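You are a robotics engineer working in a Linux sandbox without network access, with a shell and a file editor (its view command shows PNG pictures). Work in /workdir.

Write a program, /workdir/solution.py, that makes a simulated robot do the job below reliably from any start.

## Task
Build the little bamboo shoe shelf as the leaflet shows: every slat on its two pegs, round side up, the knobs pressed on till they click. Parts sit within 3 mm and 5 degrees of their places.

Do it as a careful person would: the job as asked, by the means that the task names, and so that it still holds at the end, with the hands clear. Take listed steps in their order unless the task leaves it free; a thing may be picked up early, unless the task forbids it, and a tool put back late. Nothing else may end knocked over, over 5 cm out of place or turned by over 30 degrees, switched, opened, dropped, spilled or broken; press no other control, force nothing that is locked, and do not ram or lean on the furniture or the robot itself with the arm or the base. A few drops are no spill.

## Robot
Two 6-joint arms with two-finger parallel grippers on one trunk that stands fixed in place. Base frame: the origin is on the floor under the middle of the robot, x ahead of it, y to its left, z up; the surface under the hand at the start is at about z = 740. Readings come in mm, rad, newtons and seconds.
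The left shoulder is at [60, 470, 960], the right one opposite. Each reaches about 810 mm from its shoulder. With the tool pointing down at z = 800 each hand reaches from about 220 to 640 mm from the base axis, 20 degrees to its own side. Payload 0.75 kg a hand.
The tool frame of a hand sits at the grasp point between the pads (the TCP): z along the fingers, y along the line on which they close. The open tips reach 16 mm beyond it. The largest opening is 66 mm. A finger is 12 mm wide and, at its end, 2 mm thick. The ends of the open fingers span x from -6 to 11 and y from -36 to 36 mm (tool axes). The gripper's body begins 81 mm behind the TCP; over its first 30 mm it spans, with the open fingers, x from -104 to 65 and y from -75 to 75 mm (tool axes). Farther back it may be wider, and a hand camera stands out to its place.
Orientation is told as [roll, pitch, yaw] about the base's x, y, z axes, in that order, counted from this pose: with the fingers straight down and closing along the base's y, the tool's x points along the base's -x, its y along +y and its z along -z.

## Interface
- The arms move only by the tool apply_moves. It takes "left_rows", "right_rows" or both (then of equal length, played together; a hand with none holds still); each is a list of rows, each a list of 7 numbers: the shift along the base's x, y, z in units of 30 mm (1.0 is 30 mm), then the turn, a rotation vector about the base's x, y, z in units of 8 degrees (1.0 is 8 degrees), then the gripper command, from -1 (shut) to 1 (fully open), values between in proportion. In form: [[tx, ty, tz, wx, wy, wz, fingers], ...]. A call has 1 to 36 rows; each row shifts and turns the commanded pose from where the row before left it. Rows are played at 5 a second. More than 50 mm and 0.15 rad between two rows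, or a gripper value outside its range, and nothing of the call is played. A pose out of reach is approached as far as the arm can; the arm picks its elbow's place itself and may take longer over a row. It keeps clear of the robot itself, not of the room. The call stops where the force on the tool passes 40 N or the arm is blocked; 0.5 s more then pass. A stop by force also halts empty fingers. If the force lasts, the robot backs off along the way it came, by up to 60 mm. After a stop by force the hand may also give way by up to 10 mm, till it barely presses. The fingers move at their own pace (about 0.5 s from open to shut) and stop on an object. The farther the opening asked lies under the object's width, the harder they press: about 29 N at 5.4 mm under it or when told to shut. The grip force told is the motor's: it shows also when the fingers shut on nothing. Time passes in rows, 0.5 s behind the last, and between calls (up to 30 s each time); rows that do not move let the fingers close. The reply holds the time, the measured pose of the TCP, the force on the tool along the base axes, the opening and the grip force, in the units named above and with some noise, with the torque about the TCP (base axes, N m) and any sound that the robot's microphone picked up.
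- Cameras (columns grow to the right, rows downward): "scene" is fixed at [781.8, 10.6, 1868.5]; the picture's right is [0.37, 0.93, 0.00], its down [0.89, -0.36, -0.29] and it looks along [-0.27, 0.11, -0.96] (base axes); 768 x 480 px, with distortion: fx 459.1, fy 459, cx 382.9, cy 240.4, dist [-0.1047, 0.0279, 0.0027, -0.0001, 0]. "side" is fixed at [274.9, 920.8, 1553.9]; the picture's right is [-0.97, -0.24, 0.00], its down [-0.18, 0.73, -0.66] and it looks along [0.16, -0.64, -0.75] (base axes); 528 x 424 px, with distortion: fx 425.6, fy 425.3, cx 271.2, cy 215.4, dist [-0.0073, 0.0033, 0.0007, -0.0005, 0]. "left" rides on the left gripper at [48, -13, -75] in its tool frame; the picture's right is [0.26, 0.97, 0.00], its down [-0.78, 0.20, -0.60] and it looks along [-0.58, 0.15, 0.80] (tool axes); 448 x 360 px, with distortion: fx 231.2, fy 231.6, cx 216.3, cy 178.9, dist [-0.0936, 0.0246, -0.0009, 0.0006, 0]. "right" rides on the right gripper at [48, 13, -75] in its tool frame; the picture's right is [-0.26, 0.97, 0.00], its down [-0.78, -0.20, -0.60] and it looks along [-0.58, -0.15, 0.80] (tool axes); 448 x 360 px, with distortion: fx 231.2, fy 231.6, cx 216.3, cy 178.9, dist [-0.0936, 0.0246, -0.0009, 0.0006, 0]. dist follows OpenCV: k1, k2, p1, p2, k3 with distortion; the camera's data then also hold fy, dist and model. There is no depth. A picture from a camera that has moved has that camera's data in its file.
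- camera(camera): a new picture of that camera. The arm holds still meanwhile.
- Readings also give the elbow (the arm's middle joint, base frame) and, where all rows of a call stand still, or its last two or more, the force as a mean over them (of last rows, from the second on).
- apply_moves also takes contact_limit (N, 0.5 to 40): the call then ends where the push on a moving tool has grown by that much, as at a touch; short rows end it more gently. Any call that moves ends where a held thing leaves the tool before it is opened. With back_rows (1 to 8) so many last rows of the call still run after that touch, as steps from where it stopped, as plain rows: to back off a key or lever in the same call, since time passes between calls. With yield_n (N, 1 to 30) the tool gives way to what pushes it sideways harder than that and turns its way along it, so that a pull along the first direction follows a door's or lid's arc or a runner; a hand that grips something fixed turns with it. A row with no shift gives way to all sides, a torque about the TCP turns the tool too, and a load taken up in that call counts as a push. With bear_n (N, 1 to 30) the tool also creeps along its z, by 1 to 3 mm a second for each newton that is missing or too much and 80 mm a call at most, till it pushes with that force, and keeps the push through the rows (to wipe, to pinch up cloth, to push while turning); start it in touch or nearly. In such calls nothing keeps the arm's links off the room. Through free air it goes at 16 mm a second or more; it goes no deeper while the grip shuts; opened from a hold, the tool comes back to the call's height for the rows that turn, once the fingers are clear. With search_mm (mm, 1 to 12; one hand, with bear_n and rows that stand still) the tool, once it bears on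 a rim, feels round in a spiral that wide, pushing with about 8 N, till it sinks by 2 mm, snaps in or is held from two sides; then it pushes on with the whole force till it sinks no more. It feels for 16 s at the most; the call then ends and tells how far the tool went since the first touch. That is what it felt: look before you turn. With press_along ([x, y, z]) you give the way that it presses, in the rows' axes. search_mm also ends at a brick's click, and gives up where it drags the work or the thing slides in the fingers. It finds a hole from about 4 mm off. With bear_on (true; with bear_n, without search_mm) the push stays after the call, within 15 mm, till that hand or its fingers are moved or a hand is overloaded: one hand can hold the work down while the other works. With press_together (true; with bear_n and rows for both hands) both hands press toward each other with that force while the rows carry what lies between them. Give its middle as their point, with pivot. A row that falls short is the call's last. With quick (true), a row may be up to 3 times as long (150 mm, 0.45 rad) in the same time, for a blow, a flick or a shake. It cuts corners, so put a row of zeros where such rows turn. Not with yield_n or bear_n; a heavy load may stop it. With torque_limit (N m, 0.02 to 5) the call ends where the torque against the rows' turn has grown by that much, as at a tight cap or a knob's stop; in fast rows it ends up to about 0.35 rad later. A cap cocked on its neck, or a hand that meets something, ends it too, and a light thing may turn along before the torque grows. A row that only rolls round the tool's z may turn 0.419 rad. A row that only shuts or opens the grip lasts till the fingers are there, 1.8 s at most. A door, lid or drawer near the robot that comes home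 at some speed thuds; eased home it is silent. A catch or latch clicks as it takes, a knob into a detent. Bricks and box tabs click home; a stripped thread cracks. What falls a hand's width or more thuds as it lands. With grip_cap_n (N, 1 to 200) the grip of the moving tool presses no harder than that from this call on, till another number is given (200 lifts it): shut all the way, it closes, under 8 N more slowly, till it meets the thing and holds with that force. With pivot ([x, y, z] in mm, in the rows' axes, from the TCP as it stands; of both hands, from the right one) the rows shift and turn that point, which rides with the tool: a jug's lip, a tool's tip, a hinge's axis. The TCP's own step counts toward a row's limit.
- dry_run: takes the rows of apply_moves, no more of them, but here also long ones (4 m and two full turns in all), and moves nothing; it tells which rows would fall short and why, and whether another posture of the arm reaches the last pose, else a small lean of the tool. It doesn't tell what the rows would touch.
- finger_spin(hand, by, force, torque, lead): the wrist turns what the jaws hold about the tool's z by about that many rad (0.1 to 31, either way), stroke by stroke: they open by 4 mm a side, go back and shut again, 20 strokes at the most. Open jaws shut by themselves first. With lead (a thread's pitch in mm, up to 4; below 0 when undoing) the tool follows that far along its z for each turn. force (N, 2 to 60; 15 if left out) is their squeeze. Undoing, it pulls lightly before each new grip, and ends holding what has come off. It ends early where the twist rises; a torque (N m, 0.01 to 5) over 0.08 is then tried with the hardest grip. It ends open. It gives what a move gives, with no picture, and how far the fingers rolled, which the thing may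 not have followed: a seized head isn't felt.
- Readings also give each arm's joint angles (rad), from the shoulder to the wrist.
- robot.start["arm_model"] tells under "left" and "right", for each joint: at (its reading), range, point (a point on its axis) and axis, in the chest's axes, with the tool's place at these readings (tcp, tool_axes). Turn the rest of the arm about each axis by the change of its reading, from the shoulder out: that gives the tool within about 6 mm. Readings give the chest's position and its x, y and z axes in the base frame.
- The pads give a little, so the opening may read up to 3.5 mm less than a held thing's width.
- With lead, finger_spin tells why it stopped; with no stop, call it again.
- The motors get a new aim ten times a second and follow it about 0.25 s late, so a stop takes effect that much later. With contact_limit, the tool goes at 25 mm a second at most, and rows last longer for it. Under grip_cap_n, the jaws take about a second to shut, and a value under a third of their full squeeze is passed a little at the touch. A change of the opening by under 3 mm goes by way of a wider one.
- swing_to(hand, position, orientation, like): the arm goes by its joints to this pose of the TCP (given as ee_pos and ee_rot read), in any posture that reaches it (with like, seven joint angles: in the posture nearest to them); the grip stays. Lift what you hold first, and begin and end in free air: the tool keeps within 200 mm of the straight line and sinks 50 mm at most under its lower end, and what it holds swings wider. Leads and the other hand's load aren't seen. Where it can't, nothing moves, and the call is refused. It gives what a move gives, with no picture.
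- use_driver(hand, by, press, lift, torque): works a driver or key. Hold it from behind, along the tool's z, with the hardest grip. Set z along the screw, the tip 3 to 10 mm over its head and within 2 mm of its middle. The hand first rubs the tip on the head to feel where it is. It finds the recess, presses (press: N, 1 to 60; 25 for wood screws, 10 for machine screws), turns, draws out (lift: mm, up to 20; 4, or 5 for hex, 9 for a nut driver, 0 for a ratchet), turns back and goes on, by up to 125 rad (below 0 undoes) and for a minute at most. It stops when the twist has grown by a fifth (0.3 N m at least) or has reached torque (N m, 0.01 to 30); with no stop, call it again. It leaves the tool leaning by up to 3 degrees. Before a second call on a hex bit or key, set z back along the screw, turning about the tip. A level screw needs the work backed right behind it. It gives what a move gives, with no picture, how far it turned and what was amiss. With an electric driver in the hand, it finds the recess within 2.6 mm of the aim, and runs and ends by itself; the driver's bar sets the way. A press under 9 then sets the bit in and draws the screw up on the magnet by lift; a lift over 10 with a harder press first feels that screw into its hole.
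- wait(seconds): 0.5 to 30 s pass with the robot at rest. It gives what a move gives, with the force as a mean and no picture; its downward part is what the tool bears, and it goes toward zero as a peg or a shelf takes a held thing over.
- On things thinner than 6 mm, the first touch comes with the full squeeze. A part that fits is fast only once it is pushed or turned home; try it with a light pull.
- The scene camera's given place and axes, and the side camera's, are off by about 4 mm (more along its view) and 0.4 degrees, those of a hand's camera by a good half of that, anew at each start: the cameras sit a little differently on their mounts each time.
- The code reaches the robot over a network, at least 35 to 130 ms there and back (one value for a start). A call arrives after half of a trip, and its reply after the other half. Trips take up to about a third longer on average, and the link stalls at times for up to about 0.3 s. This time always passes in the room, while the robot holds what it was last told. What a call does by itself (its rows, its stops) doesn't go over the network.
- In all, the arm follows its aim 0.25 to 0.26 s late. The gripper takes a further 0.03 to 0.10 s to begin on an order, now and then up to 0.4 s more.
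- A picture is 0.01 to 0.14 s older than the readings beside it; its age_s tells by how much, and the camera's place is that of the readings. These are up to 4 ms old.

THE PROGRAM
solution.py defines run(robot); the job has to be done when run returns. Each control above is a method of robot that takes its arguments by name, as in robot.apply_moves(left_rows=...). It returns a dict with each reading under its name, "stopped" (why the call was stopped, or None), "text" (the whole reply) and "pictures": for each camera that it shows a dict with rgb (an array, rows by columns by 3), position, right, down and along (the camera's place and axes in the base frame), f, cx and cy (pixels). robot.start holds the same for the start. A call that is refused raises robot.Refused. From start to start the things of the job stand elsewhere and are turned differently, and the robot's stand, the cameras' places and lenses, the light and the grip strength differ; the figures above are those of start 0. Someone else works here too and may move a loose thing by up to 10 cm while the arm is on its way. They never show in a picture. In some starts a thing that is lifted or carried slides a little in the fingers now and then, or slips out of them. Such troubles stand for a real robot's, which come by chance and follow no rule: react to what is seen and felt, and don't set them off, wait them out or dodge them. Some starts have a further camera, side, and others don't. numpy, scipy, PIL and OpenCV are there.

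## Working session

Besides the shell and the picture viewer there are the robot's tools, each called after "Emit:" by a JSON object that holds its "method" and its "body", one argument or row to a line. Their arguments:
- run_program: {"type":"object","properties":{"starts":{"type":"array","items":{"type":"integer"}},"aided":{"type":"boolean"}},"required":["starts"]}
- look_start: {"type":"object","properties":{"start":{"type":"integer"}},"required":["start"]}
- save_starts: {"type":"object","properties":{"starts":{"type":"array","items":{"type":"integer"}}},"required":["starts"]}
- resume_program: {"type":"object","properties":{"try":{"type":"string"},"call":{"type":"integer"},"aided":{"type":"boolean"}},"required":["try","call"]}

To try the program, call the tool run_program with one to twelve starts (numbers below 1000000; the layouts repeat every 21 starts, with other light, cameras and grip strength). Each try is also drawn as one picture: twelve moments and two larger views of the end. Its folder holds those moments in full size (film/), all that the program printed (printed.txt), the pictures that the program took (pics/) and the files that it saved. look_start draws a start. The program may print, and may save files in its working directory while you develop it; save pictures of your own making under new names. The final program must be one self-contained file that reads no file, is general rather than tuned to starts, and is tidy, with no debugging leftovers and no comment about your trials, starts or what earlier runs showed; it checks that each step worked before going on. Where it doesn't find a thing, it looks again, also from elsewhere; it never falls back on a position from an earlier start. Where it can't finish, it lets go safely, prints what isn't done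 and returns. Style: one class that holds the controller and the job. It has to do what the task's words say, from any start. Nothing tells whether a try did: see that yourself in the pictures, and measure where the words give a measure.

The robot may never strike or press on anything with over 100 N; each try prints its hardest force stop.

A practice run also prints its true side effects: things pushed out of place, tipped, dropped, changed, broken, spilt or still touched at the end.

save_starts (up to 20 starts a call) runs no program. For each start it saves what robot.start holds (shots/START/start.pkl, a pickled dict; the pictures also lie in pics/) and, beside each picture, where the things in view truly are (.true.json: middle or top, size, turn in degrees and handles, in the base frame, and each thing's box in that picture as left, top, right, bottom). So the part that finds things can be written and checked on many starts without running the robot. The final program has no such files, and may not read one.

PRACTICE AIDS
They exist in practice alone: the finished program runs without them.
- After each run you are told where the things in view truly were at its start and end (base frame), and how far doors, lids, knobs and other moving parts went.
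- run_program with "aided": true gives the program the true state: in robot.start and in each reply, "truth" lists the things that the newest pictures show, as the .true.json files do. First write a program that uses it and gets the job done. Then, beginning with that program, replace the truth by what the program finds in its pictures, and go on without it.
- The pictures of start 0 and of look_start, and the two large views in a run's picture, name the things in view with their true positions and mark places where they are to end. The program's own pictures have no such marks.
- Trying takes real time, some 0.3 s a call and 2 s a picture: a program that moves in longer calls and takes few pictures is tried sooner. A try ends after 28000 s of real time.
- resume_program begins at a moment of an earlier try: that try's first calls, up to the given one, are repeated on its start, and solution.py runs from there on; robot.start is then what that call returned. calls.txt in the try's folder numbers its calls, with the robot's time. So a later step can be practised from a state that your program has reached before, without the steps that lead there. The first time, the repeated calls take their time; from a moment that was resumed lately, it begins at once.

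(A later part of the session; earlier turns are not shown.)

```bash
cd /workdir; cat src/b_vision.py
```

```text
# ---------------------------------------------------------------- pictures

def camera_pose(picture):
    left, _, right = np.linalg.svd(np.c_[picture["right"], picture["down"], picture["along"]])
    pose = shift(*picture["position"])
    pose[:3, :3] = left @ right
    return pose


def project(picture, points):
    """Pixels of points given in the camera's frame; those behind it or far aside land off the picture."""
    depth = np.maximum(points[..., 2], 1.0)
    x, y = (np.clip(points[..., axis] / depth, -1.6, 1.6) for axis in (X, Y))
    k1, k2, p1, p2, k3 = picture.get("dist", np.zeros(5))
    r2 = x * x + y * y
    radial = 1 + k1 * r2 + k2 * r2 ** 2 + k3 * r2 ** 3
    column = picture["f"] * (x * radial + 2 * p1 * x * y + p2 * (r2 + 2 * x * x)) + picture["cx"]
    row = picture.get("fy", picture["f"]) * (y * radial + p1 * (r2 + 2 * y * y) + 2 * p2 * x * y) + picture["cy"]
    return np.where(((points[..., 2] > 12) & (r2 < 2.2))[..., None], np.stack([column, row], -1), -1000.0)


def inside(picture, pixels, border=0):
    return ((pixels >= border) & (pixels <= np.array(picture["rgb"].shape[1::-1]) - 1 - border)).all(-1)


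def sample(image, pixels):
    pixels = pixels.astype(np.float32)
    return cv2.remap(image, pixels[..., 0], pixels[..., 1], cv2.INTER_LINEAR, borderMode=cv2.BORDER_REPLICATE)


def balanced(picture, camera):
    """The picture scaled so that the table is middle grey, and the colours that the materials then have."""
    image = picture["rgb"].astype(np.float32)
    pixels = project(picture, apply(inv(camera), [*product(range(270, 690, 12), range(-500, 600, 12), [TABLE_Z])]))
    columns, rows = pixels[inside(picture, pixels)].astype(int).T
    colours = image[rows, columns]
    colours = colours[(np.ptp(colours, axis=1) < 0.25 * colours.max(1)) & (colours.max(1) > 65)]
    table = np.median(colours, axis=0) if len(colours) > 20 else np.percentile(image, 70, axis=(0, 1))
    # Where the table is burnt out, the black fingers tell the exposure.
    exposure = np.where(table < 250, table / 128, max(2.0, np.percentile(image, 10) / 32))
    return image * (128 / table).astype(np.float32), np.minimum(COLOURS * exposure, 255) * 128 / table


def first_hits(eye, rays, owners, scene):
    """Distance and material of the first solid along each ray, apart from the ray's own solid."""
    depth, material = np.full(len(rays), 1e5), np.full(len(rays), TABLE)
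    for number, (shape, pose) in enumerate(scene):
        origin, ways = apply(inv(pose), [eye])[0], rays @ pose[:3, :3]
        for index, solid in enumerate(shape.solids):
            centre = solid.centre - origin
            near = centre @ centre - (ways @ centre) ** 2 < solid.radius ** 2
            near = np.flatnonzero(near & (owners != 100 * number + index))
            if len(near):
                slope = ways[near] @ solid.planes[:, :3].T + 1e-12
                reach = -(solid.planes[:, :3] @ origin + solid.planes[:, 3]) / slope
                enter, leave = np.where(slope < 0, reach, 0).max(1), np.where(slope >= 0, reach, 1e5).min(1)
                hit = (enter < leave) & (enter < depth[near])
                depth[near[hit]], material[near[hit]] = enter[hit], solid.material
    return depth.reshape(3, -1), material.reshape(3, -1)


def pick_out(edges, which):
    return Record(**{name: values[which] for name, values in vars(edges).items()})


def outline(view, camera, scene, spacing=3, only=None):
    """Points on the visible outlines of the scene's (shape, pose) pairs, some pixels apart."""
    picture, rows = view.picture, [np.zeros((0, 16))]
    for number, (shape, pose) in enumerate(scene):
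        if only is None or number in only:
            relative = inv(camera) @ pose
            sight = shape.samples[:, :3] - inv(relative)[:3, 3]
            first, second = ((sight * shape.samples[:, k:k + 3]).sum(1) < 0 for k in (6, 9))
            rim = (first != second) & (shape.samples[:, 15] * picture["f"] > 4 * norm(sight, axis=1))
            found, outward = shape.samples[rim], unit(np.cross(shape.samples[rim, 3:6], sight[rim]))
            outward *= np.sign((outward * (found[:, 6:9] + found[:, 9:12])).sum(1))[:, None]
            rows.append(np.c_[found[:, :3], apply(relative, found[:, :3]), found[:, 3:6] @ relative[:3, :3].T,
                              outward @ relative[:3, :3].T, np.full(len(found), number), found[:, 12],
                              np.where(first[rim], found[:, 13], found[:, 14]), np.abs(found[:, 3:6]).argmax(1)])
    rows = np.vstack(rows)
    rows = rows[inside(picture, project(picture, rows[:, 3:6]), 5)]
    cells = np.c_[project(picture, rows[:, 3:6]) // spacing, rows[:, 12:14]]
    rows = rows[np.unique(cells @ [1e9, 1e6, 1e3, 1], return_index=True)[1]]
    local, seen, tangent, outward = rows[:, :3], rows[:, 3:6], rows[:, 6:9], rows[:, 9:12]
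    owner, solid, material, direction = rows[:, 12:].astype(int).T
    pixel, distance = project(picture, seen), norm(seen, axis=1)
    normal = unit(project(picture, seen + 0.05 * tangent) - pixel)[:, ::-1] * [1, -1]
    normal *= np.sign((normal * (project(picture, seen + 0.05 * outward) - pixel)).sum(1))[:, None]
    aside = outward * (2.5 * distance / picture["f"])[:, None]
    rays = unit(np.vstack([seen, seen + aside, seen - aside])) @ camera[:3, :3].T
    depth, behind = first_hits(camera[:3, 3], rays, np.tile(100 * owner + solid, 3), scene)
    weights = contrast(view.palette[material], view.palette[behind[1]])
    clear = (depth[0] > distance - 1.2) & (depth[1:].min(0) > distance * (1 - 7 / picture["f"]) - 6)
    return pick_out(Record(local=local, pixel=pixel, normal=normal, weights=weights, owner=owner,
                           material=material, behind=behind[1], direction=direction, scale=picture["f"] / distance),
                    clear & weights.any(1))


def shaded(colours, seen):
    """The colours, dimmed to the brightness of those seen."""
    return colours * np.clip((seen * colours).sum(1) / np.square(colours).sum(1), 0.15, 1.2)[:, None]


def edge_offsets(view, edges, pixels, reach):
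    """How far along its normal each edge really lies (pixels), and how clearly it shows (0 to 1)."""
    steps = np.arange(-4 - np.ceil(reach.max()), 5 + np.ceil(reach.max()))
    line = pixels[:, None] + steps[:, None] * edges.normal[:, None]
    tangent = edges.normal[:, None, ::-1] * [1, -1]
    colours = sum(sample(view.image, line + k * tangent) for k in (-1, 0, 1)) / 3
    each, inner, outer = np.arange(len(line)), view.palette[edges.material], view.palette[edges.behind]
    # Where only the table is expected behind an edge, anything may be there: go by the colour that is seen.
    seen = colours[each, np.searchsorted(steps, reach + 1.5)]
    outer = np.where(((edges.behind == TABLE) & contrast(inner, seen).any(1))[:, None], seen, outer)
    in_shade = [shaded(colour, colours[:, np.searchsorted(steps, at)]) for colour, at in ((inner, -2), (outer, 2))]
    slope = -4 * gaussian_filter1d(colours, 1.0, axis=1, order=1, mode="nearest")
    drop = np.maximum(*((slope * contrast(*pair)[:, None]).sum(2) for pair in ((inner, outer), in_shade)))
    before, at, after, steps = drop[:, :-2], drop[:, 1:-1], drop[:, 2:], steps[1:-1]
    peak = (at >= before) & (at > after) & (at > 0.15) & (np.abs(steps) <= reach[:, None] + 0.5)
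    score = peak * at * np.exp(-0.5 * (steps / reach[:, None]) ** 2)
    best = each, score.argmax(1)
    fraction = 0.5 * (before - after)[best] / np.minimum((before - 2 * at + after)[best], -1e-6)
    return steps[best[1]] + np.clip(fraction, -1, 1), (score[best] > 0) * np.minimum(at[best] / 0.8, 1)


def edge_scores(view, edges, pixels, blur):
    """How well the edges agree with the blurred picture, for each of many guesses at their pixels."""
    if blur not in view.gradients:
        view.gradients[blur] = np.gradient(cv2.GaussianBlur(view.image, (0, 0), blur), axis=(1, 0))
    drop = -sum((sample(gradient, pixels) * (edges.weights * edges.normal[:, [axis]]).astype(np.float32)).sum(-1)
                for axis, gradient in enumerate(view.gradients[blur]))
    return (np.clip(2.5 * np.hypot(blur, 1.2) * drop, -0.3, 0.8) * inside(view.picture, pixels)).mean(-1)


def pixel_slopes(view, camera, points, normals):
    """How a twist of the points in the base frame moves their pixels along the normals."""
    seen = apply(inv(camera), points)
    pixels = project(view.picture, seen)
    slopes = np.stack([((project(view.picture, seen + 0.01 * axis) - pixels) * normals).sum(1) * 100
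                       for axis in camera[:3, :3]], 1)
    return pixels, np.c_[slopes, np.cross(points, slopes)]


# ---------------------------------------------------------------- the table seen from above

CELL = 2.5
MAP_X, MAP_Y = np.mgrid[180:860:CELL, -780:780:CELL]
# Colour from above, height of the top, footprint (x, y, half x, half y) and the yaws to try.
PATTERNS = {
    "frame": ((135, 80, 50), 28, [(way * RAIL_X, 0, 13, 162) for way in (-1, 1)]
              + [(0, way * HOLE_Y, 94, 14) for way in (-1, 1)], np.arange(-40, 41, 2) * DEG),
    "holder": ((165, 122, 80), 25, [(0, 0, 34, 111)], np.arange(-90, 90, 4) * DEG),
    "rail": ((135, 80, 50), 14, [(0, 0, 13, 162)], np.arange(-90, 90, 2) * DEG),
    "slat": ((200, 145, 84), 6, [(0, 0, 85, 11.7)], np.arange(-90, 90, 3) * DEG),
    "knob": ((68, 44, 36), 15, [(0, 0, 10.5, 10.5)], [0.0]),
}


def map_pixels(view, camera, height):
    return project(view.picture, apply(inv(camera), np.dstack([MAP_X, MAP_Y, 0 * MAP_X + TABLE_Z + height])))


def likeness(image, colour):
    """How much each pixel looks like this colour, allowing for shade and gloss (0 to 1)."""
    error = image - colour
    spread = np.outer(colour, colour) / 36 + 18 ** 2 + 64 * np.eye(3)
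    return np.exp(-(((error @ inv(spread)) * error).sum(-1) / 9) ** 2).astype(np.float32)


def on_map(array, points):
    cells = np.round((points[..., :2] - [MAP_X[0, 0], MAP_Y[0, 0]]) / CELL).astype(int)
    cells = np.clip(cells, 0, np.array(array.shape) - 1)
    return array[cells[..., 0], cells[..., 1]]


def footprint(rectangles, yaw, grow):
    """Mask of rectangles (x, y, half x, half y), grown and turned, with the origin in its middle."""
    cells = int(max(np.hypot(abs(x) + half_x, abs(y) + half_y) for x, y, half_x, half_y in rectangles) / CELL) + 8
    u, v = np.mgrid[-cells:cells + 1, -cells:cells + 1] * CELL
    u, v = u * np.cos(yaw) + v * np.sin(yaw), v * np.cos(yaw) - u * np.sin(yaw)
    return np.any([(abs(u - x) <= half_x + grow) & (abs(v - y) <= half_y + grow)
                   for x, y, half_x, half_y in rectangles], axis=0)


def match(plan, rectangles, yaws, surround=1.0):
    """For each cell the best score, and its yaw, of a pattern that is filled inside and empty around."""
    best, best_yaw = np.full(plan.shape, -1.0), np.zeros(plan.shape)
    for yaw in yaws:
        core = footprint(rectangles, yaw, -2)
        ring = footprint(rectangles, yaw, 10) & ~footprint(rectangles, yaw, 4)
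        kernel = (core / core.sum() - surround * ring / ring.sum()).astype(np.float32)
        score = cv2.filter2D(plan, -1, kernel, borderType=cv2.BORDER_CONSTANT)
        best_yaw[score > best], best = yaw, np.maximum(best, score)
    return best, best_yaw


def peaks(score, yaws, count, floor, apart=14):
    """Poses on the table at the highest peaks of a score."""
    score, poses = score.copy(), []
    while len(poses) < count and score.max() > floor:
        cell = np.unravel_index(score.argmax(), score.shape)
        poses.append(flat(MAP_X[cell], MAP_Y[cell], yaws[cell]))
        score[np.hypot(MAP_X - MAP_X[cell], MAP_Y - MAP_Y[cell]) < apart] = -1
    return poses


def covered(view, camera, scene):
    """Mask of the picture's pixels that the scene's (shape, pose) pairs take up."""
    mask = np.zeros(view.image.shape[:2], np.float32)
    for shape, pose in scene:
        for solid in shape.solids:
            pixels = project(view.picture, apply(inv(camera) @ pose, solid.corners))
            if pixels.min() > -1000:
                cv2.fillConvexPoly(mask, cv2.convexHull(pixels.round().astype(np.int32)), 1)
    return mask


def leaflet_boxes(view, camera):
    """Boxes (pose, half size) for the white leaflets, which lean away from the robot."""
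    pixels = map_pixels(view, camera, 16)
    image = sample(view.image, pixels)
    paper = (image.min(2) > 150) & (np.ptp(image, axis=2) < 0.26 * image.max(2)) & inside(view.picture, pixels)
    paper = cv2.morphologyEx((paper & (MAP_X > 560)).astype(np.uint8), cv2.MORPH_OPEN, np.ones((3, 3), np.uint8))
    boxes = []
    for contour in cv2.findContours(paper, cv2.RETR_EXTERNAL, cv2.CHAIN_APPROX_SIMPLE)[0]:
        hull = cv2.approxPolyDP(cv2.convexHull(contour), 3, True)[:, 0]
        corners = np.c_[MAP_X[hull[:, 1], 0], MAP_Y[0, hull[:, 0]]]
        sides = [(a, b) for a, b in zip(corners, np.roll(corners, 1, 0))
                 if abs(b[1] - a[1]) > max(90, 1.5 * abs(b[0] - a[0])) and a[0] + b[0] < 2 * corners[:, 0].mean()]
        if sides and cv2.contourArea(hull) > 1200:
            a, b = max(sides, key=lambda side: norm(side[1] - side[0]))
            foot = flat(*(a + b) / 2, np.arctan((a[0] - b[0]) / (b[1] - a[1])), TABLE_Z + 16)
            boxes.append((foot @ turn(Y, 30 * DEG) @ shift(12, 0, 140), np.array([16, norm(b - a) / 2 + 8, 160])))
    return boxes
```

```bash
cd /workdir; cat src/c_state.py
```

```text
# ---------------------------------------------------------------- the builder

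def doubt(along=0.0, across=None, up=None, roll=0.0, pitch=None, yaw=None):
    """Standard deviations of a pose; those left out repeat the first of their three."""
    return np.array([along, along if across is None else across, along if up is None else up,
                     roll, roll if pitch is None else pitch, roll if yaw is None else yaw])


ON_TABLE = doubt(4, up=0.15, roll=0.002, yaw=0.04)
JOSTLE = doubt(0.7, up=0.05, roll=0.0005, yaw=0.004)
IN_HAND = doubt(6, 0.4, roll=0.02, pitch=0.16)
ARM_WANDER = doubt(0.5, roll=0.002)


class Trouble(Exception):
    """A step did not work out; the job goes on from what is then seen."""


class ShelfBuilder:
    def __init__(self, robot):
        self.robot = robot
        self.models, self.grasps = models(), {kind: grasp_table(kind) for kind in WIDTH}
        self.mean, self.cov, self.random = np.zeros(0), np.zeros((0, 0)), np.random.default_rng(0)
        self.cameras = {name: self.new_camera(picture, camera_pose(picture), doubt(3, roll=0.005))
                        for name, picture in robot.start["pictures"].items() if name in ("scene", "side")}
        self.arms = [self.new_arm("left", 1), self.new_arm("right", -1)]
        counts = {"frame": 1, "holder": 1, "post": 4, "rail": 2, "slat": 10, "knob": 4}
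        self.parts = [self.new_body(kind, None, doubt()) for kind, count in counts.items() for _ in range(count)]
        self.frame, self.holder = self.parts[:2]
        self.steps = self.leaflet_steps()
        self.holder_seats = [self.new_seat("post", self.holder, shift(0, (k - 1.5) * HOLDER_PITCH, 7))
                             for k in range(4)]
        self.seats = sum(self.steps, self.holder_seats)
        for post, seat in zip(self.parts[2:], self.holder_seats):
            post.seat, seat.part = seat, post
        self.leaflets, self.keep_clear, self.clutter, self.table_front = [], [], None, None
        self.current, self.heard = self.frame, ""

    def new_arm(self, name, side):
        start, chain = self.robot.start, self.robot.start["arm_model"][name]
        tool = self.read_tool(start, name)
        shoulder = shift(*np.add(start["chest position"], chain["point"][1]).round())
        angles = joint_angles(inv(shoulder) @ tool)
        arm = Record(name=name, side=side, shoulder=shoulder, angles=angles, command=tool, way=np.zeros(6),
                     opening=start[name + "_opening"], asked=FULL_OPENING, load=None, parked=False, picked_at=None,
                     offset=self.new_unknowns([0.04] * 6),
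                     flex=self.new_unknowns([0, 0.005, 0.006, 0.012, 0.012, 0]),
                     base=self.new_unknowns(doubt(2, roll=0.004)), wander=self.new_unknowns(ARM_WANDER))
        mount = inv(tool) @ camera_pose(start["pictures"][name])
        self.cameras[name] = self.new_camera(start["pictures"][name], mount, doubt(2.5, roll=0.005), arm)
        arm.fingers = [self.new_body(kind, shift(y=way * arm.opening / 2), doubt(0.5, roll=0.003), arm)
                       for kind, way in (("finger-", -1), ("finger+", 1))]
        return arm

    def new_camera(self, picture, pose, spread, arm=None):
        """Besides its pose, a camera has an unknown swell (pixels) of each material's outline."""
        camera, glare = self.new_body("camera", pose, spread, arm), np.mean(picture["rgb"] > 250)
        camera.swell = self.new_unknowns((0.12 + 2 * glare) * (np.arange(len(COLOURS)) != TABLE))
        return camera

    def new_body(self, kind, pose, spread, arm=None):
        """Anything with a pose: in the base frame or, if an arm bears it, in that arm's tool frame."""
        return Record(kind=kind, shape=self.models.get(kind), home=pose, slot=self.new_unknowns(spread), arm=arm,
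                      seat=None, lost=pose is None, number=len(self.mean), setbacks=0, moves=0, regrets={})

    @staticmethod
    def new_seat(kind, base, place, anchors=()):
        """A part's place on the frame or holder; anchors are the (seat, point) pairs that it goes onto."""
        return Record(kind=kind, base=base, place=place, anchors=anchors, part=None, name=(base.kind, *place[:3, 3]))

    def leaflet_steps(self):
        frame, rows = self.frame, np.arange(-2, 3) * PEG_PITCH
        shoulder = FRAME_TOP - POST_FOOT + POST_SHOULDER
        tip, peg = (0, 0, POST_LENGTH), RAIL_TOP + PEG_LENGTH
        lower = [self.new_seat("slat", frame, shift(0, y, FRAME_TOP)) for y in rows]
        posts = [self.new_seat("post", frame, shift(x, y, FRAME_TOP - POST_FOOT))
                 for x in (RAIL_X, -RAIL_X) for y in (-HOLE_Y, HOLE_Y)]
        rails = [self.new_seat("rail", frame, shift(pair[0].place[0, 3], 0, shoulder), [(post, tip) for post in pair])
                 for pair in (posts[:2], posts[2:])]
        knobs = [self.new_seat("knob", frame, shift(*post.place[:2, 3], shoulder + RAIL_TOP), [(post, tip)])
                 for post in posts]
        upper = [self.new_seat("slat", frame, shift(0, y, shoulder + RAIL_TOP), [(rail, (0, y, peg)) for rail in rails])
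                 for y in rows]
        return [lower, posts, rails, knobs, upper]

    # ------------------------------------------------------------ what is known

    def new_unknowns(self, spread):
        slot = slice(len(self.mean), len(self.mean) + len(spread))
        self.mean, self.cov = np.pad(self.mean, (0, len(spread))), np.pad(self.cov, (0, len(spread)))
        self.cov[slot, slot] = np.diag(np.square(spread))
        return slot

    def true_links(self, arm, angles):
        bent = angles + self.mean[arm.offset] + self.mean[arm.flex] * gravity_torques(angles)
        shoulder = nudge(arm.shoulder, self.mean[arm.base])
        return [shoulder @ frame for frame in links(bent)]

    def tool(self, arm):
        return nudge(self.true_links(arm, arm.angles)[-1], self.mean[arm.wander])

    def angles_for(self, arm, tool):
        """The joint readings at which the tool truly has this pose."""
        wander = nudge(np.eye(4), -self.mean[arm.wander])
        tool = np.array(tool)
        tool[..., :3, :3], tool[..., :3, 3] = wander[:3, :3] @ tool[..., :3, :3], tool[..., :3, 3] + wander[:3, 3]
        angles = joint_angles(inv(nudge(arm.shoulder, self.mean[arm.base])) @ tool) - self.mean[arm.offset]
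        return angles - self.mean[arm.flex] * gravity_torques(angles - self.mean[arm.flex] * gravity_torques(angles))

    def own_pose(self, body):
        return nudge(body.home, self.mean[body.slot])

    def pose(self, body):
        return self.tool(body.arm) @ self.own_pose(body) if body.arm else self.own_pose(body)

    def tool_twist(self, arm):
        frames, twist = self.true_links(arm, arm.angles), np.zeros((6, len(self.mean)))
        joints = np.array([np.r_[np.cross(frame[:3, 3], axis), axis] for frame, axis in zip(frames, joint_axes(frames))])
        twist[:, arm.offset], twist[:, arm.flex] = joints.T, joints.T * gravity_torques(arm.angles)
        twist[:, arm.base], twist[:, arm.wander] = to_twist(arm.shoulder[:3, 3]), to_twist(frames[-1][:3, 3])
        return twist

    def twist(self, body):
        """How the body's pose in the base frame depends on the unknowns."""
        twist = self.tool_twist(body.arm) if body.arm else np.zeros((6, len(self.mean)))
        twist[:, body.slot] = to_twist(self.pose(body)[:3, 3], self.tool(body.arm)[:3, :3] if body.arm else np.eye(3))
        return twist

    def set_pose(self, body, pose, spread, link=None):
        """Starts a body afresh; link tells how its error follows from the errors of the other unknowns."""
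        link = np.zeros((6, len(self.mean))) if link is None else link
        shared = link @ self.cov
        self.cov[body.slot], self.cov[:, body.slot] = shared, shared.T
        self.cov[body.slot, body.slot] = shared @ link.T + np.diag(np.square(spread))
        body.home, body.lost, self.mean[body.slot] = pose, False, 0

    def family(self, body):
        return [body] + [seat.part for seat in self.seats if seat.base is body and seat.part]

    def loosen(self, body, spread):
        """Allows that a body has moved a little, together with all that sits on it."""
        effect, centre = np.zeros((len(self.mean), 6)), PAD if body.arm else self.own_pose(body)[:3, 3]
        for member in self.family(body):
            effect[member.slot] = solve(to_twist(self.own_pose(member)[:3, 3]), to_twist(centre))
        self.cov += (effect * np.square(spread)) @ effect.T

    def put_in_seat(self, part, seat, pose=None):
        pose = self.seat_pose(seat) if pose is None else pose
        play = doubt(0.7, up=0.3, roll=0.006, yaw=0.006)
        part.arm, part.seat, seat.part = None, seat, part
        self.set_pose(part, pose, play, solve(to_twist(pose[:3, 3]), self.twist(seat.base)))

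    def unseat(self, part):
        if part.seat:
            part.seat.part, part.seat = None, None

    def lose(self, part):
        self.unseat(part)
        for member in self.family(part):
            member.lost = True

    def lies_flat(self, part):
        return self.pose(part)[Z, 3] < TABLE_Z + 2 and self.pose(part)[Z, Z] > 0.999

    def seat_pose(self, seat):
        """Where a part has to go, given how the parts that it rests on really stand."""
        base = self.pose(seat.base)
        pose = base @ seat.place
        if seat.anchors and all(support.part for support, _ in seat.anchors):
            drawn = np.array([apply(base @ support.place, [point])[0] for support, point in seat.anchors])
            real = np.array([apply(self.pose(support.part), [point])[0] for support, point in seat.anchors])
            yaw = np.cross(unit(drawn[1] - drawn[0]), unit(real[1] - real[0]))[Z] if len(real) > 1 else 0
            pose = nudge(pose, [*(real - drawn).mean(0)[:2], 0, 0, 0, yaw])
        return pose

    # ------------------------------------------------------------ looking

    def take_picture(self, name):
        reply = self.robot.camera(camera=name)
        self.heard += reply.get("heard", "")
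        picture, camera = reply["pictures"][name], self.cameras[name]
        image, palette = balanced(picture, self.pose(camera))
        return Record(picture=picture, camera=camera, image=image, palette=palette, gradients={})

    def visible_bodies(self, view):
        return [part for part in self.parts if not part.lost] + (view.camera.arm.fingers if view.camera.arm else [])

    def outlines(self, view, chosen, spacing=3):
        """Outline points of the chosen bodies, with their places in the base frame."""
        numbers = [body.number for body in chosen]
        bodies = chosen + [body for body in self.visible_bodies(view) if body.number not in numbers]
        scene = [(body.shape, self.pose(body)) for body in bodies]
        return outline(view, self.pose(view.camera), scene, spacing, range(len(chosen)))

    def edge_points(self, edges, bodies):
        poses = np.array([self.pose(body) for body in bodies])[edges.owner]
        return apply(poses, edges.local[:, None])[:, 0]

    def fit(self, view, bodies, prior):
        """Moves the estimate from the prior till the bodies' outlines lie on the picture's edges.

        Returns the covariance that results and, for each body, how well the picture bears it out.
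        """
        for stage in range(3):
            edges = self.outlines(view, bodies) if stage != 1 else edges
            if len(edges.owner) < 10:
                return self.cov, {}
            pixels, slopes = pixel_slopes(view, self.pose(view.camera), self.edge_points(edges, bodies), edges.normal)
            rows, camera_twist = np.zeros((len(pixels), len(prior))), self.twist(view.camera)
            for index in np.unique(edges.owner):
                rows[edges.owner == index] = slopes[edges.owner == index] @ (self.twist(bodies[index]) - camera_twist)
            swell = np.eye(len(COLOURS))[edges.material] - np.eye(len(COLOURS))[edges.behind]
            rows[:, view.camera.swell] = swell
            pixels = pixels + (swell @ self.mean[view.camera.swell])[:, None] * edges.normal
            blur = np.maximum(1, edges.scale / 3)
            reach = np.clip(3 * np.sqrt(np.abs(((rows @ self.cov) * rows).sum(1))), 2.5 * blur, (12, 5, 2.5)[stage] * blur)
            offsets, clarity = edge_offsets(view, edges, pixels, reach)
            group = edges.owner * len(COLOURS) + edges.material
            trust = clarity / (0.35 ** 2 + 0.1 ** 2 * np.bincount(group)[group]) / blur ** 2
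            step = np.zeros(len(prior))
            for softness in (1, 0.5, 0.3, 0.25, 0.25):
                weighted = rows.T * trust / (1 + np.square((offsets - rows @ step) / (softness * reach)))
                gain = np.eye(len(prior)) + self.cov @ (weighted @ rows)
                step = prior - self.mean + solve(gain, self.cov @ (weighted @ (offsets + rows @ (self.mean - prior))))
            self.mean = self.mean + step
        misfit = (offsets - rows @ step) / blur
        view.edges, view.good = edges, (clarity > 0.25) & (np.abs(misfit) < 1.3)
        # In the score, small features such as holes and ends weigh more than long sides.
        feature, support = 3 * group + edges.direction, {}
        quality, weight = view.good * np.exp(-np.square(misfit)), (np.bincount(feature)[feature] + 8) ** -0.7
        for index in np.unique(edges.owner):
            mine = edges.owner == index
            if mine.sum() >= 10:
                support[bodies[index].number] = Record(share=view.good[mine].mean(), points=mine.sum(),
                                                       score=np.average(quality[mine], weights=weight[mine]))
        cov = solve(gain, self.cov)
        return (cov + cov.T) / 2, support

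    def seek(self, view, bodies, widen=1.0):
        """Tries many poses of these bodies, moving as one against the camera, and adopts the best."""
        draws = self.random.standard_normal((900, 6)) * (np.arange(900) > 0)[:, None]
        for scale in widen * np.array([1.1, 0.45, 0.2]):
            edges = self.outlines(view, bodies, 6)
            if len(edges.owner) < 6:
                return
            edges = pick_out(edges, slice(None, None, 1 + len(edges.owner) // 250))
            points, camera = self.edge_points(edges, bodies), self.pose(view.camera)
            twist = self.twist(bodies[np.bincount(edges.owner).argmax()]) - self.twist(view.camera)
            spread = twist @ self.cov @ twist.T + np.diag([1e-6] * 3 + [1e-12] * 3)
            guesses = scale * draws @ np.linalg.cholesky(spread).T
            moved = points + guesses[:, None, :3] + np.cross(guesses[:, None, 3:], points)
            pixels = project(view.picture, apply(inv(camera), moved))
            blur = int(np.clip(np.median(norm(pixels - pixels[0], axis=2)) / 4, 1, 5))
            best = guesses[edge_scores(view, edges, pixels, blur).argmax()]
            self.mean = self.mean + self.cov @ twist.T @ solve(spread, best)

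    def look(self, name, watched=()):
        """Updates the estimate from a new picture and returns how well it bears out each body.

        Watched are (body, spread) pairs: a body that doesn't match is sought as far as its spread allows.
        """
        view = self.take_picture(name)
        bodies, prior = self.visible_bodies(view), self.mean
        standing = [body for body in bodies if not body.arm]
        cov, support = self.fit(view, bodies, prior)
        for widen in (0, 1.2, 2):
            best = self.mean, cov, support
            if self.agreement(standing, support) > 0.86:
                break
            if widen:
                self.mean = prior
                self.seek(view, standing, widen)
            cov, support = self.fit(view, bodies, prior)
            if self.agreement(standing, support) < self.agreement(standing, best[2]):
                self.mean, cov, support = best
        for body, spread in watched:
            if body.number in support and support[body.number].score < 0.72:
                cov, support = self.seek_again(view, body, spread, prior, cov, support)
        view.support = support
        if self.agreement(standing, support) < 0.4:
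            self.mean, view.support = prior, {}
            return view
        matched = [body for body in bodies if body.number in support and support[body.number].share > 0.4]
        self.cov = self.fit(view, matched, prior)[0] if len(matched) < len(support) and matched else cov
        return view

    def seek_again(self, view, body, spread, prior, cov, support):
        """Seeks one body more widely, a held one also lower down; keeps the outcome if it matches clearly better."""
        mean, before = self.mean, self.cov
        self.cov = cov.copy()
        self.loosen(body, spread)
        best = Record(score=support[body.number].score + 0.06, mean=None)
        for sag, widen in [(0, 0), (0, 0.4), (0, 1)] + ([(4, 0), (8, 0)] if body.arm else [(0, 1.5)]):
            self.mean = mean.copy()
            if sag:
                self.mean[body.slot][:3] -= sag * self.tool(body.arm)[Z, :3]
            if widen:
                self.seek(view, self.family(body), widen)
            new = self.fit(view, self.family(body), mean)[1].get(body.number)
            if new and new.share > 0.5 and new.score > best.score:
                best = Record(score=new.score + 0.02, mean=self.mean)
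        self.mean, self.cov = mean if best.mean is None else best.mean, before
        if best.mean is None:
            return cov, support
        self.loosen(body, spread)
        return self.fit(view, self.visible_bodies(view), prior)

    @staticmethod
    def agreement(bodies, support):
        seen = [support[body.number] for body in bodies if body.number in support]
        return np.average([s.share for s in seen], weights=[np.sqrt(s.points) for s in seen]) if seen else 1.0

    @staticmethod
    def confirmed(view, body, share=0.5):
        return body.number in view.support and view.support[body.number].share > share
```

```bash
cd /workdir; cat src/d_motion.py src/e_survey.py
```

```text
    # ------------------------------------------------------------ moving

    @staticmethod
    def read_tool(reply, name):
        roll, pitch, yaw = reply[name + "_ee_rot"]
        return shift(*reply[name + "_ee_pos"]) @ turn(Z, yaw) @ turn(Y, pitch) @ turn(X, roll) @ turn(Y, np.pi)

    def note_tool(self, arm, reading):
        """Takes in a new reading; the part of the arm's error that no model explains drifts with the way gone."""
        way = gap(reading, arm.shoulder @ links(arm.angles)[-1])
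        kept = np.exp(-norm(way[:3]) / 200 - norm(way[3:]))
        self.mean[arm.wander] *= kept
        self.cov[arm.wander] *= kept
        self.cov[:, arm.wander] *= kept
        self.cov[arm.wander, arm.wander] += (1 - kept ** 2) * np.diag(np.square(ARM_WANDER))
        arm.angles = joint_angles(inv(arm.shoulder) @ reading)

    def play(self, arm, commands, rest=2, **options):
        """Commands these tool poses, one a row, then rests; raises Trouble if the call is cut short."""
        commands, arm.parked = list(commands) + [commands[-1]] * rest, False
        for first in range(0, len(commands), 36):
            rows = []
            for command in commands[first:first + 36]:
                step, arm.command = gap(command, arm.command), command
                rows.append([*step[:3] / 30, *step[3:] / (8 * DEG), 2 * arm.asked / FULL_OPENING - 1])
            reply = self.robot.apply_moves(**{arm.name + "_rows": np.array(rows).tolist()}, **options)
            reading, arm.opening = self.read_tool(reply, arm.name), reply[arm.name + "_opening"]
            self.heard += reply.get("heard", "")
            for finger, way in zip(arm.fingers, (-1, 1)):
                finger.home = shift(y=way * arm.opening / 2)
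            cut_short = reply["stopped"] or next((key for key in reply if "out of reach" in key), None)
            if cut_short:
                arm.command, arm.way = reading, np.zeros(6)
            self.note_tool(arm, reading)
            if cut_short:
                raise Trouble(f"the {arm.name} arm stopped: {cut_short}")
        return reply

    def follow(self, arm, waypoints, pace=28.0):
        """Moves through joint readings, at so many mm a row, with each joint's aim set ahead by its friction."""
        path, last = [joint_angles(inv(arm.shoulder) @ arm.command)], arm.angles
        for waypoint in waypoints:
            moving = np.abs(waypoint - last) > 0.4 * np.minimum(FRICTION, 0.004)
            way = np.where(moving, np.sign(waypoint - last), arm.way)
            path += self.between(path[-1], path[-1] + (way - arm.way) * FRICTION, 15)
            path += self.between(path[-1], path[-1] + moving * (waypoint - last), pace)
            arm.way, last = way, np.where(moving, waypoint, last)
        return self.play(arm, arm.shoulder @ links(np.array(path[1:] or path))[-1], rest=1)

    @staticmethod
    def between(start, end, pace):
        """Joint angles after start up to end, close enough together to be rows."""
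        if np.abs(end - start).max() < 1e-5:
            return []
        tools = links(np.linspace(start, end, 11))[-1]
        steps = np.array([gap(b, a) for a, b in zip(tools, tools[1:])])
        count = 10 * max(norm(steps[:, :3], axis=1).max() / pace, norm(steps[:, 3:], axis=1).max() / 0.125)
        return list(np.linspace(start, end, int(count) + 2)[1:])

    def straight_to(self, arm, tool, pace=10.0):
        """Moves the tool along a straight line to a pose nearby."""
        now = self.tool(arm)
        step = gap(tool, now)
        pieces = 1 + int(norm(step[:3]) // 45)
        waypoints = self.angles_for(arm, nudge(now, np.outer(np.arange(1, pieces + 1) / pieces, step)))
        return self.follow(arm, np.clip(waypoints, JOINT_LOW - JOINT_SLACK, JOINT_HIGH + JOINT_SLACK), pace)

    def miss(self, arm, tool, points):
        """How far these points of the tool frame are from where they belong; height counts less."""
        error = apply(tool, points) - apply(self.tool(arm), points)
        return max(norm(error[:, :2], axis=1).max(), 0.35 * np.abs(error[:, Z]).max())

    def ease_to(self, arm, tool, points, tolerance, tries):
        """Comes down to a pose till it is within tolerance; the same run-up each time makes friction repeat."""
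        aim = goal = self.angles_for(arm, tool)
        way = np.where(self.angles_for(arm, shift(z=-5) @ tool) >= goal, 1, -1)
        for attempt in range(tries):
            self.follow(arm, [aim - way * RUN_UP, aim], 3)
            if self.miss(arm, tool, points) < tolerance:
                break
            aim = goal + (attempt + 1) / (attempt + 4) * (arm.angles - goal)

    def set_opening(self, arm, opening):
        arm.asked = opening
        return self.play(arm, [arm.command], rest=3)

    def park(self, arm):
        """Swings the arm out to its own side, clear of the work and of the view from above."""
        if not arm.parked:
            self.travel(arm, np.array([1.35 * arm.side, -0.3, 1.75, 0, 1.69, 0]))
            arm.parked = True

    # ------------------------------------------------------------ finding things

    def survey(self):
        """With both arms out of the way, checks all parts from above and looks for those that are gone."""
        for arm in self.arms:
            self.park(arm)
        view = self.look("scene")
        self.leaflets = leaflet_boxes(view, self.pose(view.camera))
        for part in self.parts:
            support = view.support.get(part.number)
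            if not part.arm and not part.seat and support and support.share < 0.45:
                self.lose(part)
        for kind in PATTERNS:
            self.find(view, [part for part in self.parts if part.kind == kind and part.lost])
        for part, seat in product(self.parts, self.seats):
            if part.lost and part.kind == seat.kind and not seat.part and all(under.part for under, _ in seat.anchors):
                self.try_seat(view, part, seat)
        self.cov = self.fit(view, self.visible_bodies(view), self.mean)[0]
        self.map_room(view)

    def find(self, view, missing):
        """Tries the places where the picture resembles the missing parts, which are all of one kind."""
        if not missing:
            return
        colour, height, rectangles, yaws = PATTERNS[missing[0].kind]
        camera = self.pose(view.camera)
        pixels = map_pixels(view, camera, height)
        taken = covered(view, camera, [(part.shape, self.pose(part)) for part in self.parts if not part.lost])
        plan = likeness(sample(view.image, pixels), colour) * (1 - sample(taken, pixels)) * inside(view.picture, pixels)
        score, best_yaws = match(plan, rectangles, yaws)
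        for pose in peaks(score * self.bare_table(), best_yaws, 4 * len(missing) + 8, 0.25):
            if missing and self.try_pose(view, missing[0], pose):
                missing = missing[1:]

    def bare_table(self):
        """Mask of the map without what lies behind the leaflets' lower edges."""
        points = np.dstack([MAP_X, MAP_Y, 0 * MAP_X + TABLE_Z + 16])
        hidden = [(local[..., X] > -half[X]) & (np.abs(local[..., Y]) < half[Y])
                  for local, half in ((apply(inv(pose), points), half) for pose, half in self.leaflets)]
        return ~np.any(hidden + [MAP_X < 0], axis=0)

    def try_seat(self, view, part, seat):
        """Tries a lost part in or just over a seat; only a close look can tell whether it is home."""
        if not seat.base.lost and self.try_pose(view, part, self.seat_pose(seat), doubt(2, up=4, roll=0.03)):
            if part.kind == "post":
                self.put_in_seat(part, seat)

    def try_pose(self, view, part, pose, spread=ON_TABLE):
        """Puts a lost part at a pose and keeps it there if the picture bears that out."""
        others = [other for other in self.parts if not other.lost and not other.arm]
        if pose[Z, 3] == TABLE_Z and self.room_around(part, pose, others) < -9:
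            return False
        mean = self.mean.copy()
        self.set_pose(part, pose, spread * (2 if part is self.holder else 1))
        for member in self.family(part)[1:]:
            self.put_in_seat(member, member.seat, pose @ member.seat.place)
        prior = self.mean
        self.seek(view, self.family(part))
        support = self.fit(view, self.family(part), prior)[1]
        if part.number in support and self.agreement(self.family(part), support) > 0.6:
            poses, self.mean = [self.pose(member) for member in self.family(part)], mean
            for member, found in zip(self.family(part), poses):
                member.home, self.mean[member.slot] = found, 0
            return True
        self.lose(part)
        self.mean = mean
        return False

    def map_room(self, view):
        """Notes how far each spot of the table is from things that are no parts of the shelf."""
        camera = self.pose(view.camera)
        pixels = map_pixels(view, camera, 10)
        image = sample(view.image, pixels)
        taken = covered(view, camera, [(part.shape, self.pose(part)) for part in self.parts if not part.lost])
        taken = sample(cv2.dilate(taken, np.ones((7, 7), np.uint8)), pixels) > 0.5
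        grey = (np.ptp(image, axis=2) < 0.16 * image.max(2)) & (image.max(2) > 72) & (image.min(2) < 165)
        free = cv2.morphologyEx((grey | taken).astype(np.uint8), cv2.MORPH_CLOSE, np.ones((3, 3), np.uint8))
        self.clutter = CELL * cv2.distanceTransform(free * self.bare_table().astype(np.uint8), cv2.DIST_L2, 5)
        fronts = [apply(self.pose(part), part.shape.balls[:, :3])[:, X].min()
                  for part in self.parts if not part.lost and not part.arm]
        self.table_front = min(fronts + [self.table_front or 400])
```

```bash
cd /workdir; cat src/f_plan.py
```

```text
    # ------------------------------------------------------------ planning

    def part_boxes(self, part, pose=None):
        pose = self.pose(part) if pose is None else pose
        return [(pose @ shift(*centre), half) for centre, half in part.shape.boxes]

    def obstacles(self, without=None, coming=()):
        """Boxes of all that stands around, of the robot's stand and of the parts that will fill the coming seats."""
        boxes = self.leaflets + [(arm.shoulder @ shift(0, -arm.side * inward, z), np.array(half)) for arm in self.arms
                                 for inward, z, half in ((0, -180, (110, 110, 130)), (190, -195, (130, 300, 60)))]
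        for part in self.parts:
            leaves = coming and part.seat and part.seat.base is self.holder
            if part is not without and not part.lost and not part.arm and not leaves:
                boxes = boxes + self.part_boxes(part)
        for seat in coming:
            boxes = boxes + self.part_boxes(Record(shape=self.models[seat.kind]), self.seat_pose(seat))
        return boxes

    def room_around(self, part, poses, others):
        boxes = [box for other in others for box in self.part_boxes(other)]
        return ball_gaps(apply(poses, part.shape.balls[:, :3]), part.shape.balls[:, 3], boxes).min(-1)

    def arm_gaps(self, arm, angles, opening, boxes, load=None):
        """For each posture, the least spare room of the hand, the forearm and the load; also that over clutter."""
        frames = self.true_links(arm, angles)
        balls = hand_balls(arm.side, opening)
        if load:
            balls = np.vstack([balls, np.c_[apply(self.own_pose(load), load.shape.balls[:, :3]), load.shape.balls[:, 3:]]])
        forearm = [(0, 0, z, 42, 8) for z in range(0, 300, 50)]
        centres = np.concatenate([apply(frames[6], balls[:, :3]), apply(frames[2], np.array(forearm)[:, :3])], -2)
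        radii, margins = np.vstack([balls, forearm])[:, 3:].T
        height = centres[..., Z] - TABLE_Z - radii
        spare = np.minimum(ball_gaps(centres, radii, boxes), np.where(margins > 1, height, height + 4)) - margins
        if self.clutter is None:
            return spare.min(-1), spare.min(-1)
        return spare.min(-1), np.maximum(on_map(self.clutter, centres) - radii, height - 45).min(-1)

    def pose_costs(self, arm, tools, opening, lift, boxes):
        """How awkward it is to grasp or let go at each tool pose; infinite where the arm can't.

        Near a straight elbow the tool is hard to place finely.
        """
        costs, which = np.full(len(tools), np.inf), np.arange(len(tools))
        wrists = tools[:, :3, 3] - HAND_LENGTH * tools[:, :3, 2] - arm.shoulder[:3, 3]
        which = which[norm(wrists, axis=1) < 625]
        costs[which] = 0
        for stage in (shift(z=lift) @ tools, tools @ shift(z=-BACK_OFF), tools):
            if len(which):
                angles = self.angles_for(arm, stage[which])
                spare = np.minimum(angles - JOINT_LOW, JOINT_HIGH - angles).min(1)
                costs[which] += np.where(spare > 0, 1.5 * np.square(np.maximum(1 - spare / 0.25, 0)), np.inf)
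                costs[which] += 2.5 * np.square(np.maximum(1.05 - angles[:, 2], 0) / 0.6)
                angles, which = angles[spare > 0], which[spare > 0]
            if len(which):
                room, over_clutter = self.arm_gaps(arm, angles, opening, boxes)
                costs[which] += np.where(room > 0, np.maximum(1 - room / 3, 0) + np.clip(-over_clutter / 8, 0, 3), np.inf)
                which = which[room > 0]
        return costs

    def place_costs(self, arm, kind, places, tools, boxes, opening=None):
        """Costs, by place, grasp and symmetric turn of the part, of having the tool at its place."""
        spins = self.grasps[kind].spins
        costs = [self.pose_costs(arm, (place.pose @ spins[None] @ tools[:, None]).reshape(-1, 4, 4),
                                 opening or WIDTH[kind] + 11, self.lift_height(kind), boxes)
                 for place in places]
        return np.reshape(costs, (len(places), len(tools), len(spins)))

    @staticmethod
    def seat_depth(kind):
        return {"slat": PEG_LENGTH, "post": POST_FOOT, "rail": POST_LENGTH - POST_SHOULDER,
                "knob": POST_LENGTH - POST_SHOULDER - RAIL_TOP}[kind]

    def lift_height(self, kind):
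        return self.seat_depth(kind) + 22

    def place_at(self, seat, cost=0.0):
        return Record(seat=seat, pose=self.seat_pose(seat), cost=cost)

    def goals(self, part):
        """Where a part may go next: posts fill their seats in order, the far rail is best laid first."""
        for seats in self.steps:
            regrets = [(seat, part.regrets.get(seat.name, 0)) for seat in seats if seat.kind == part.kind and not seat.part]
            free = [self.place_at(seat, regret - min(regret for _, regret in regrets)) for seat, regret in regrets]
            if free:
                free[-1].cost += 6.0 * (part.kind == "rail" and len(free) > 1)
                return free[:1] if part.kind == "post" else free
        return []

    def built_before(self, step):
        """The seats, still free, whose parts will stand in the way when this step is due."""
        return [seat for seats in self.steps[1:step] for seat in seats if not seat.part]

    def share_out(self, parts):
        """Matches parts of one kind to the free seats so that few need a stopover.

        Each part gets its regrets: the cost of the best match in which it takes a certain seat.
        """
        now, seats, columns = np.array([[min(self.pick_costs(part).min(), 30)] for part in parts]), [], []
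        for step in range(len(self.steps)):
            free = [seat for seat in self.steps[step] if parts and seat.kind == parts[0].kind and not seat.part]
            if free:
                coming = self.built_before(step)
                picks = np.array([self.pick_costs(part, coming).min(2) for part in parts])
                use = self.use_costs(free[0].kind, [self.place_at(seat) for seat in free], self.obstacles(None, coming))
                walled_in = bool(coming) & (picks.min((1, 2))[:, None] >= np.minimum(now + 2, 7))
                columns.append(np.maximum((picks[:, :, None] + use).min((1, 3)) - now, RELAY_COST * walled_in))
                seats += free
        if not seats:
            return []
        extra = np.hstack(columns)
        costs = np.interp(extra, [0, RELAY_COST, 3 * RELAY_COST], [0, RELAY_COST, 1.5 * RELAY_COST])
        for (row, part), (column, seat) in product(enumerate(parts), enumerate(seats)):
            rest = np.delete(np.delete(costs, row, 0), column, 1)
            own = costs[row, column] * any(seat is other for other in self.due_step())
            part.regrets[seat.name] = 2 * (own + rest[linear_sum_assignment(rest)].sum())
        return [Record(part=parts[row], seat=seats[column], extra=extra[row, column], now=now[row, 0])
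                for row, column in zip(*linear_sum_assignment(costs))]

    def stopovers(self, part, boxes):
        """Places where a part can wait for another grasp: free holes for a post, else free spots of the table.

        A rail may also lie on the lower slats.
        """
        if part.kind == "post":
            return [self.place_at(seat) for seat in self.steps[1] + self.holder_seats if not seat.part][1:]
        x, y = np.array([*product(np.arange(self.table_front, 660, 10), range(-500, 501, 15))]).T
        balls, spots, rooms = part.shape.balls, [], []
        for yaw in {"slat": range(-90, 90, 15), "rail": range(-90, 90, 5), "knob": [0]}[part.kind]:
            poses = flat(x, y, yaw * DEG)
            centres = apply(poses, balls[:, :3])
            room = (on_map(self.clutter, centres) - balls[:, 3]).min(1) * (centres[..., X].min(1) >= self.table_front)
            if room.max() > 11:
                spots.append(poses[room > 11])
                gaps = ball_gaps(centres[room > 11], balls[:, 3], boxes + self.keep_clear)
                rooms.append(np.minimum(room[room > 11], gaps.min(1)))
        poses, room, places = np.concatenate(spots + [shift()[None]]), np.concatenate(rooms + [[0]]), []
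        ends = apply(poses, np.array(MARKS[part.kind])[[0, -1]])
        merit = np.where(room > 11, np.minimum(room, 30) - np.abs(poses[:, Y, 3]) / 25, -np.inf)
        while len(places) < 70 and merit.max() > -np.inf:
            best = merit.argmax()
            places.append(Record(seat=None, pose=poses[best], cost=max(0.0, 25 - room[best]) / 7))
            apart = [norm(ends - ends[best, order], axis=2).max(1) for order in ([0, 1], [1, 0])]
            merit[np.minimum(*apart) < 42] = -np.inf
        deck = self.pose(self.frame) @ shift(z=FRAME_TOP + SLAT_TOP)
        if part.kind == "rail" and all(seat.part for seat in self.steps[0]):
            if ball_gaps(apply(shift(z=8) @ deck, balls[:, :3]), balls[:, 3], boxes).min() > 0:
                places.append(Record(seat=None, pose=deck, cost=1.0))
        return places

    def use_costs(self, kind, places, boxes):
        """Costs, by arm, place and grasp, of setting a part down or taking it up again."""
        tools, index = np.unique(self.grasps[kind].held.round(6), axis=0, return_inverse=True)
        return np.array([self.place_costs(arm, kind, places, tools, boxes).min(2)[:, index.ravel()] for arm in self.arms])

    def onward_costs(self, part, relay, coming=(), detour=0.0):
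        """What is left to do from the goals and, if relay, from stopovers; also from each arm's each grasp.

        The part waits at its stopover till the coming seats are filled. Going straight to a goal costs the detour.
        """
        boxes, goals = self.obstacles(part, coming), self.goals(part)
        places = goals + (self.stopovers(part, boxes) if relay else [])
        costs, is_goal = np.array([place.cost for place in places]), np.arange(len(places)) < len(goals)
        wanted = is_goal & (costs < (7 if np.isinf(detour) else np.inf))
        use, left = self.use_costs(part.kind, places, boxes), np.where(wanted, costs, np.inf)
        for hop in range(2):
            once_held = (use + left[:, None]).min(1) + self.grasps[part.kind].cost
            from_there = (use + once_held[:, None]).min((0, 2)) + costs + 5
            left = np.where(is_goal, costs + detour, np.minimum(left, from_there))
            if coming and not hop:
                use = self.use_costs(part.kind, places, self.obstacles(part))
        return Record(places=places, left=left, once_held=(use + left[:, None]).min(1))

    def pick_costs(self, part, coming=()):
        """Costs of taking a part where it is, by arm, grasp and symmetric turn."""
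        table, boxes = self.grasps[part.kind], self.obstacles(part, coming)
        costs = np.zeros((2, len(table.cost), len(table.spins)))
        for (number, arm), opening in product(enumerate(self.arms), np.unique(table.opening)):
            same = table.opening == opening
            costs[number, same] = self.place_costs(arm, part.kind, [Record(pose=self.pose(part))],
                                                   table.approach[same], boxes, opening)[0]
        return costs + table.cost[:, None]

    def plan_move(self, part, onward):
        """The cheapest arm and grasp for a part; after setbacks with it, chance varies the choice."""
        total = self.pick_costs(part) + onward.once_held[..., None]
        for shape in ((2, 1, 1), (total.shape[1], 1), total.shape[2]):
            total += 1.5 * min(part.setbacks, 4) * self.random.random(shape)
        number, grasp, spin = np.unravel_index(total.argmin(), total.shape)
        return Record(cost=total.min(), part=part, arm=self.arms[number], grasp=grasp,
                      spin=self.grasps[part.kind].spins[spin], onward=onward)

    def plan_put(self, arm, onward):
        """The best place, and turn of the part there, for the load as it really sits in the fingers."""
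        part = arm.load
        costs = self.place_costs(arm, part.kind, onward.places, inv(self.own_pose(part))[None], self.obstacles(part))
        costs = costs[:, 0] + onward.left[:, None]
        place, spin = np.unravel_index(costs.argmin(), costs.shape)
        return Record(cost=costs.min(), place=onward.places[place], spin=self.grasps[part.kind].spins[spin])

    def travel(self, arm, goal):
        """Moves to these joint readings through free air, raising the arm or going round as far as needed."""
        if (np.minimum(goal - JOINT_LOW, JOINT_HIGH - goal) < -JOINT_SLACK).any():
            raise Trouble(f"the {arm.name} arm can't reach")
        amounts = np.array([*product((0, 0.06, 0.14, 0.25, 0.4, 0.6), repeat=2)])[..., None]
        ends, boxes, best = np.array([arm.angles, goal]), self.obstacles(), Record(cost=np.inf)
        for scatter in (0, 0.4, 0.4, 0.7, 0.7, 1, 1):
            ways = [0, -1, 0.3, 0, 0.7, 0] + scatter * self.random.standard_normal((len(amounts), 2, 6))
            vias = np.clip(ends + amounts * ways, np.minimum(JOINT_LOW, ends), np.maximum(JOINT_HIGH, ends))
            routes = np.concatenate([0 * vias[:, :1] + arm.angles, vias, 0 * vias[:, :1] + goal], 1)
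            postures = np.concatenate([np.linspace(routes[:, leg], routes[:, leg + 1], count, axis=1)
                                       for leg, count in enumerate((14, 30, 14))], 1)
            room = np.minimum(*self.arm_gaps(arm, postures, arm.opening if arm.load else arm.asked, boxes, arm.load))
            steps = norm(np.diff(links(postures)[-1][..., :3, 3], axis=1), axis=2)
            squeeze = np.maximum(np.minimum(room[:, [0, -1]].min(1), 10) - room.min(1), 0)
            cost = (steps * (1 + np.square(np.maximum(26 - room[:, 1:], 0) / 4))).sum(1) + 1000 * squeeze
            k = cost.argmin()
            if cost[k] < best.cost:
                best = Record(cost=cost[k], route=routes[k], squeeze=squeeze[k], room=room[k].min())
            if best.squeeze < 1.5:
                break
        if best.squeeze > 3 and best.room < 0:
            raise Trouble(f"no free way for the {arm.name} arm")
        self.follow(arm, [b for a, b in zip(best.route, best.route[1:]) if np.abs(b - a).max() > 1e-6] or [goal])
        arm.command = arm.shoulder @ links(arm.angles + arm.way * FRICTION)[-1]
```

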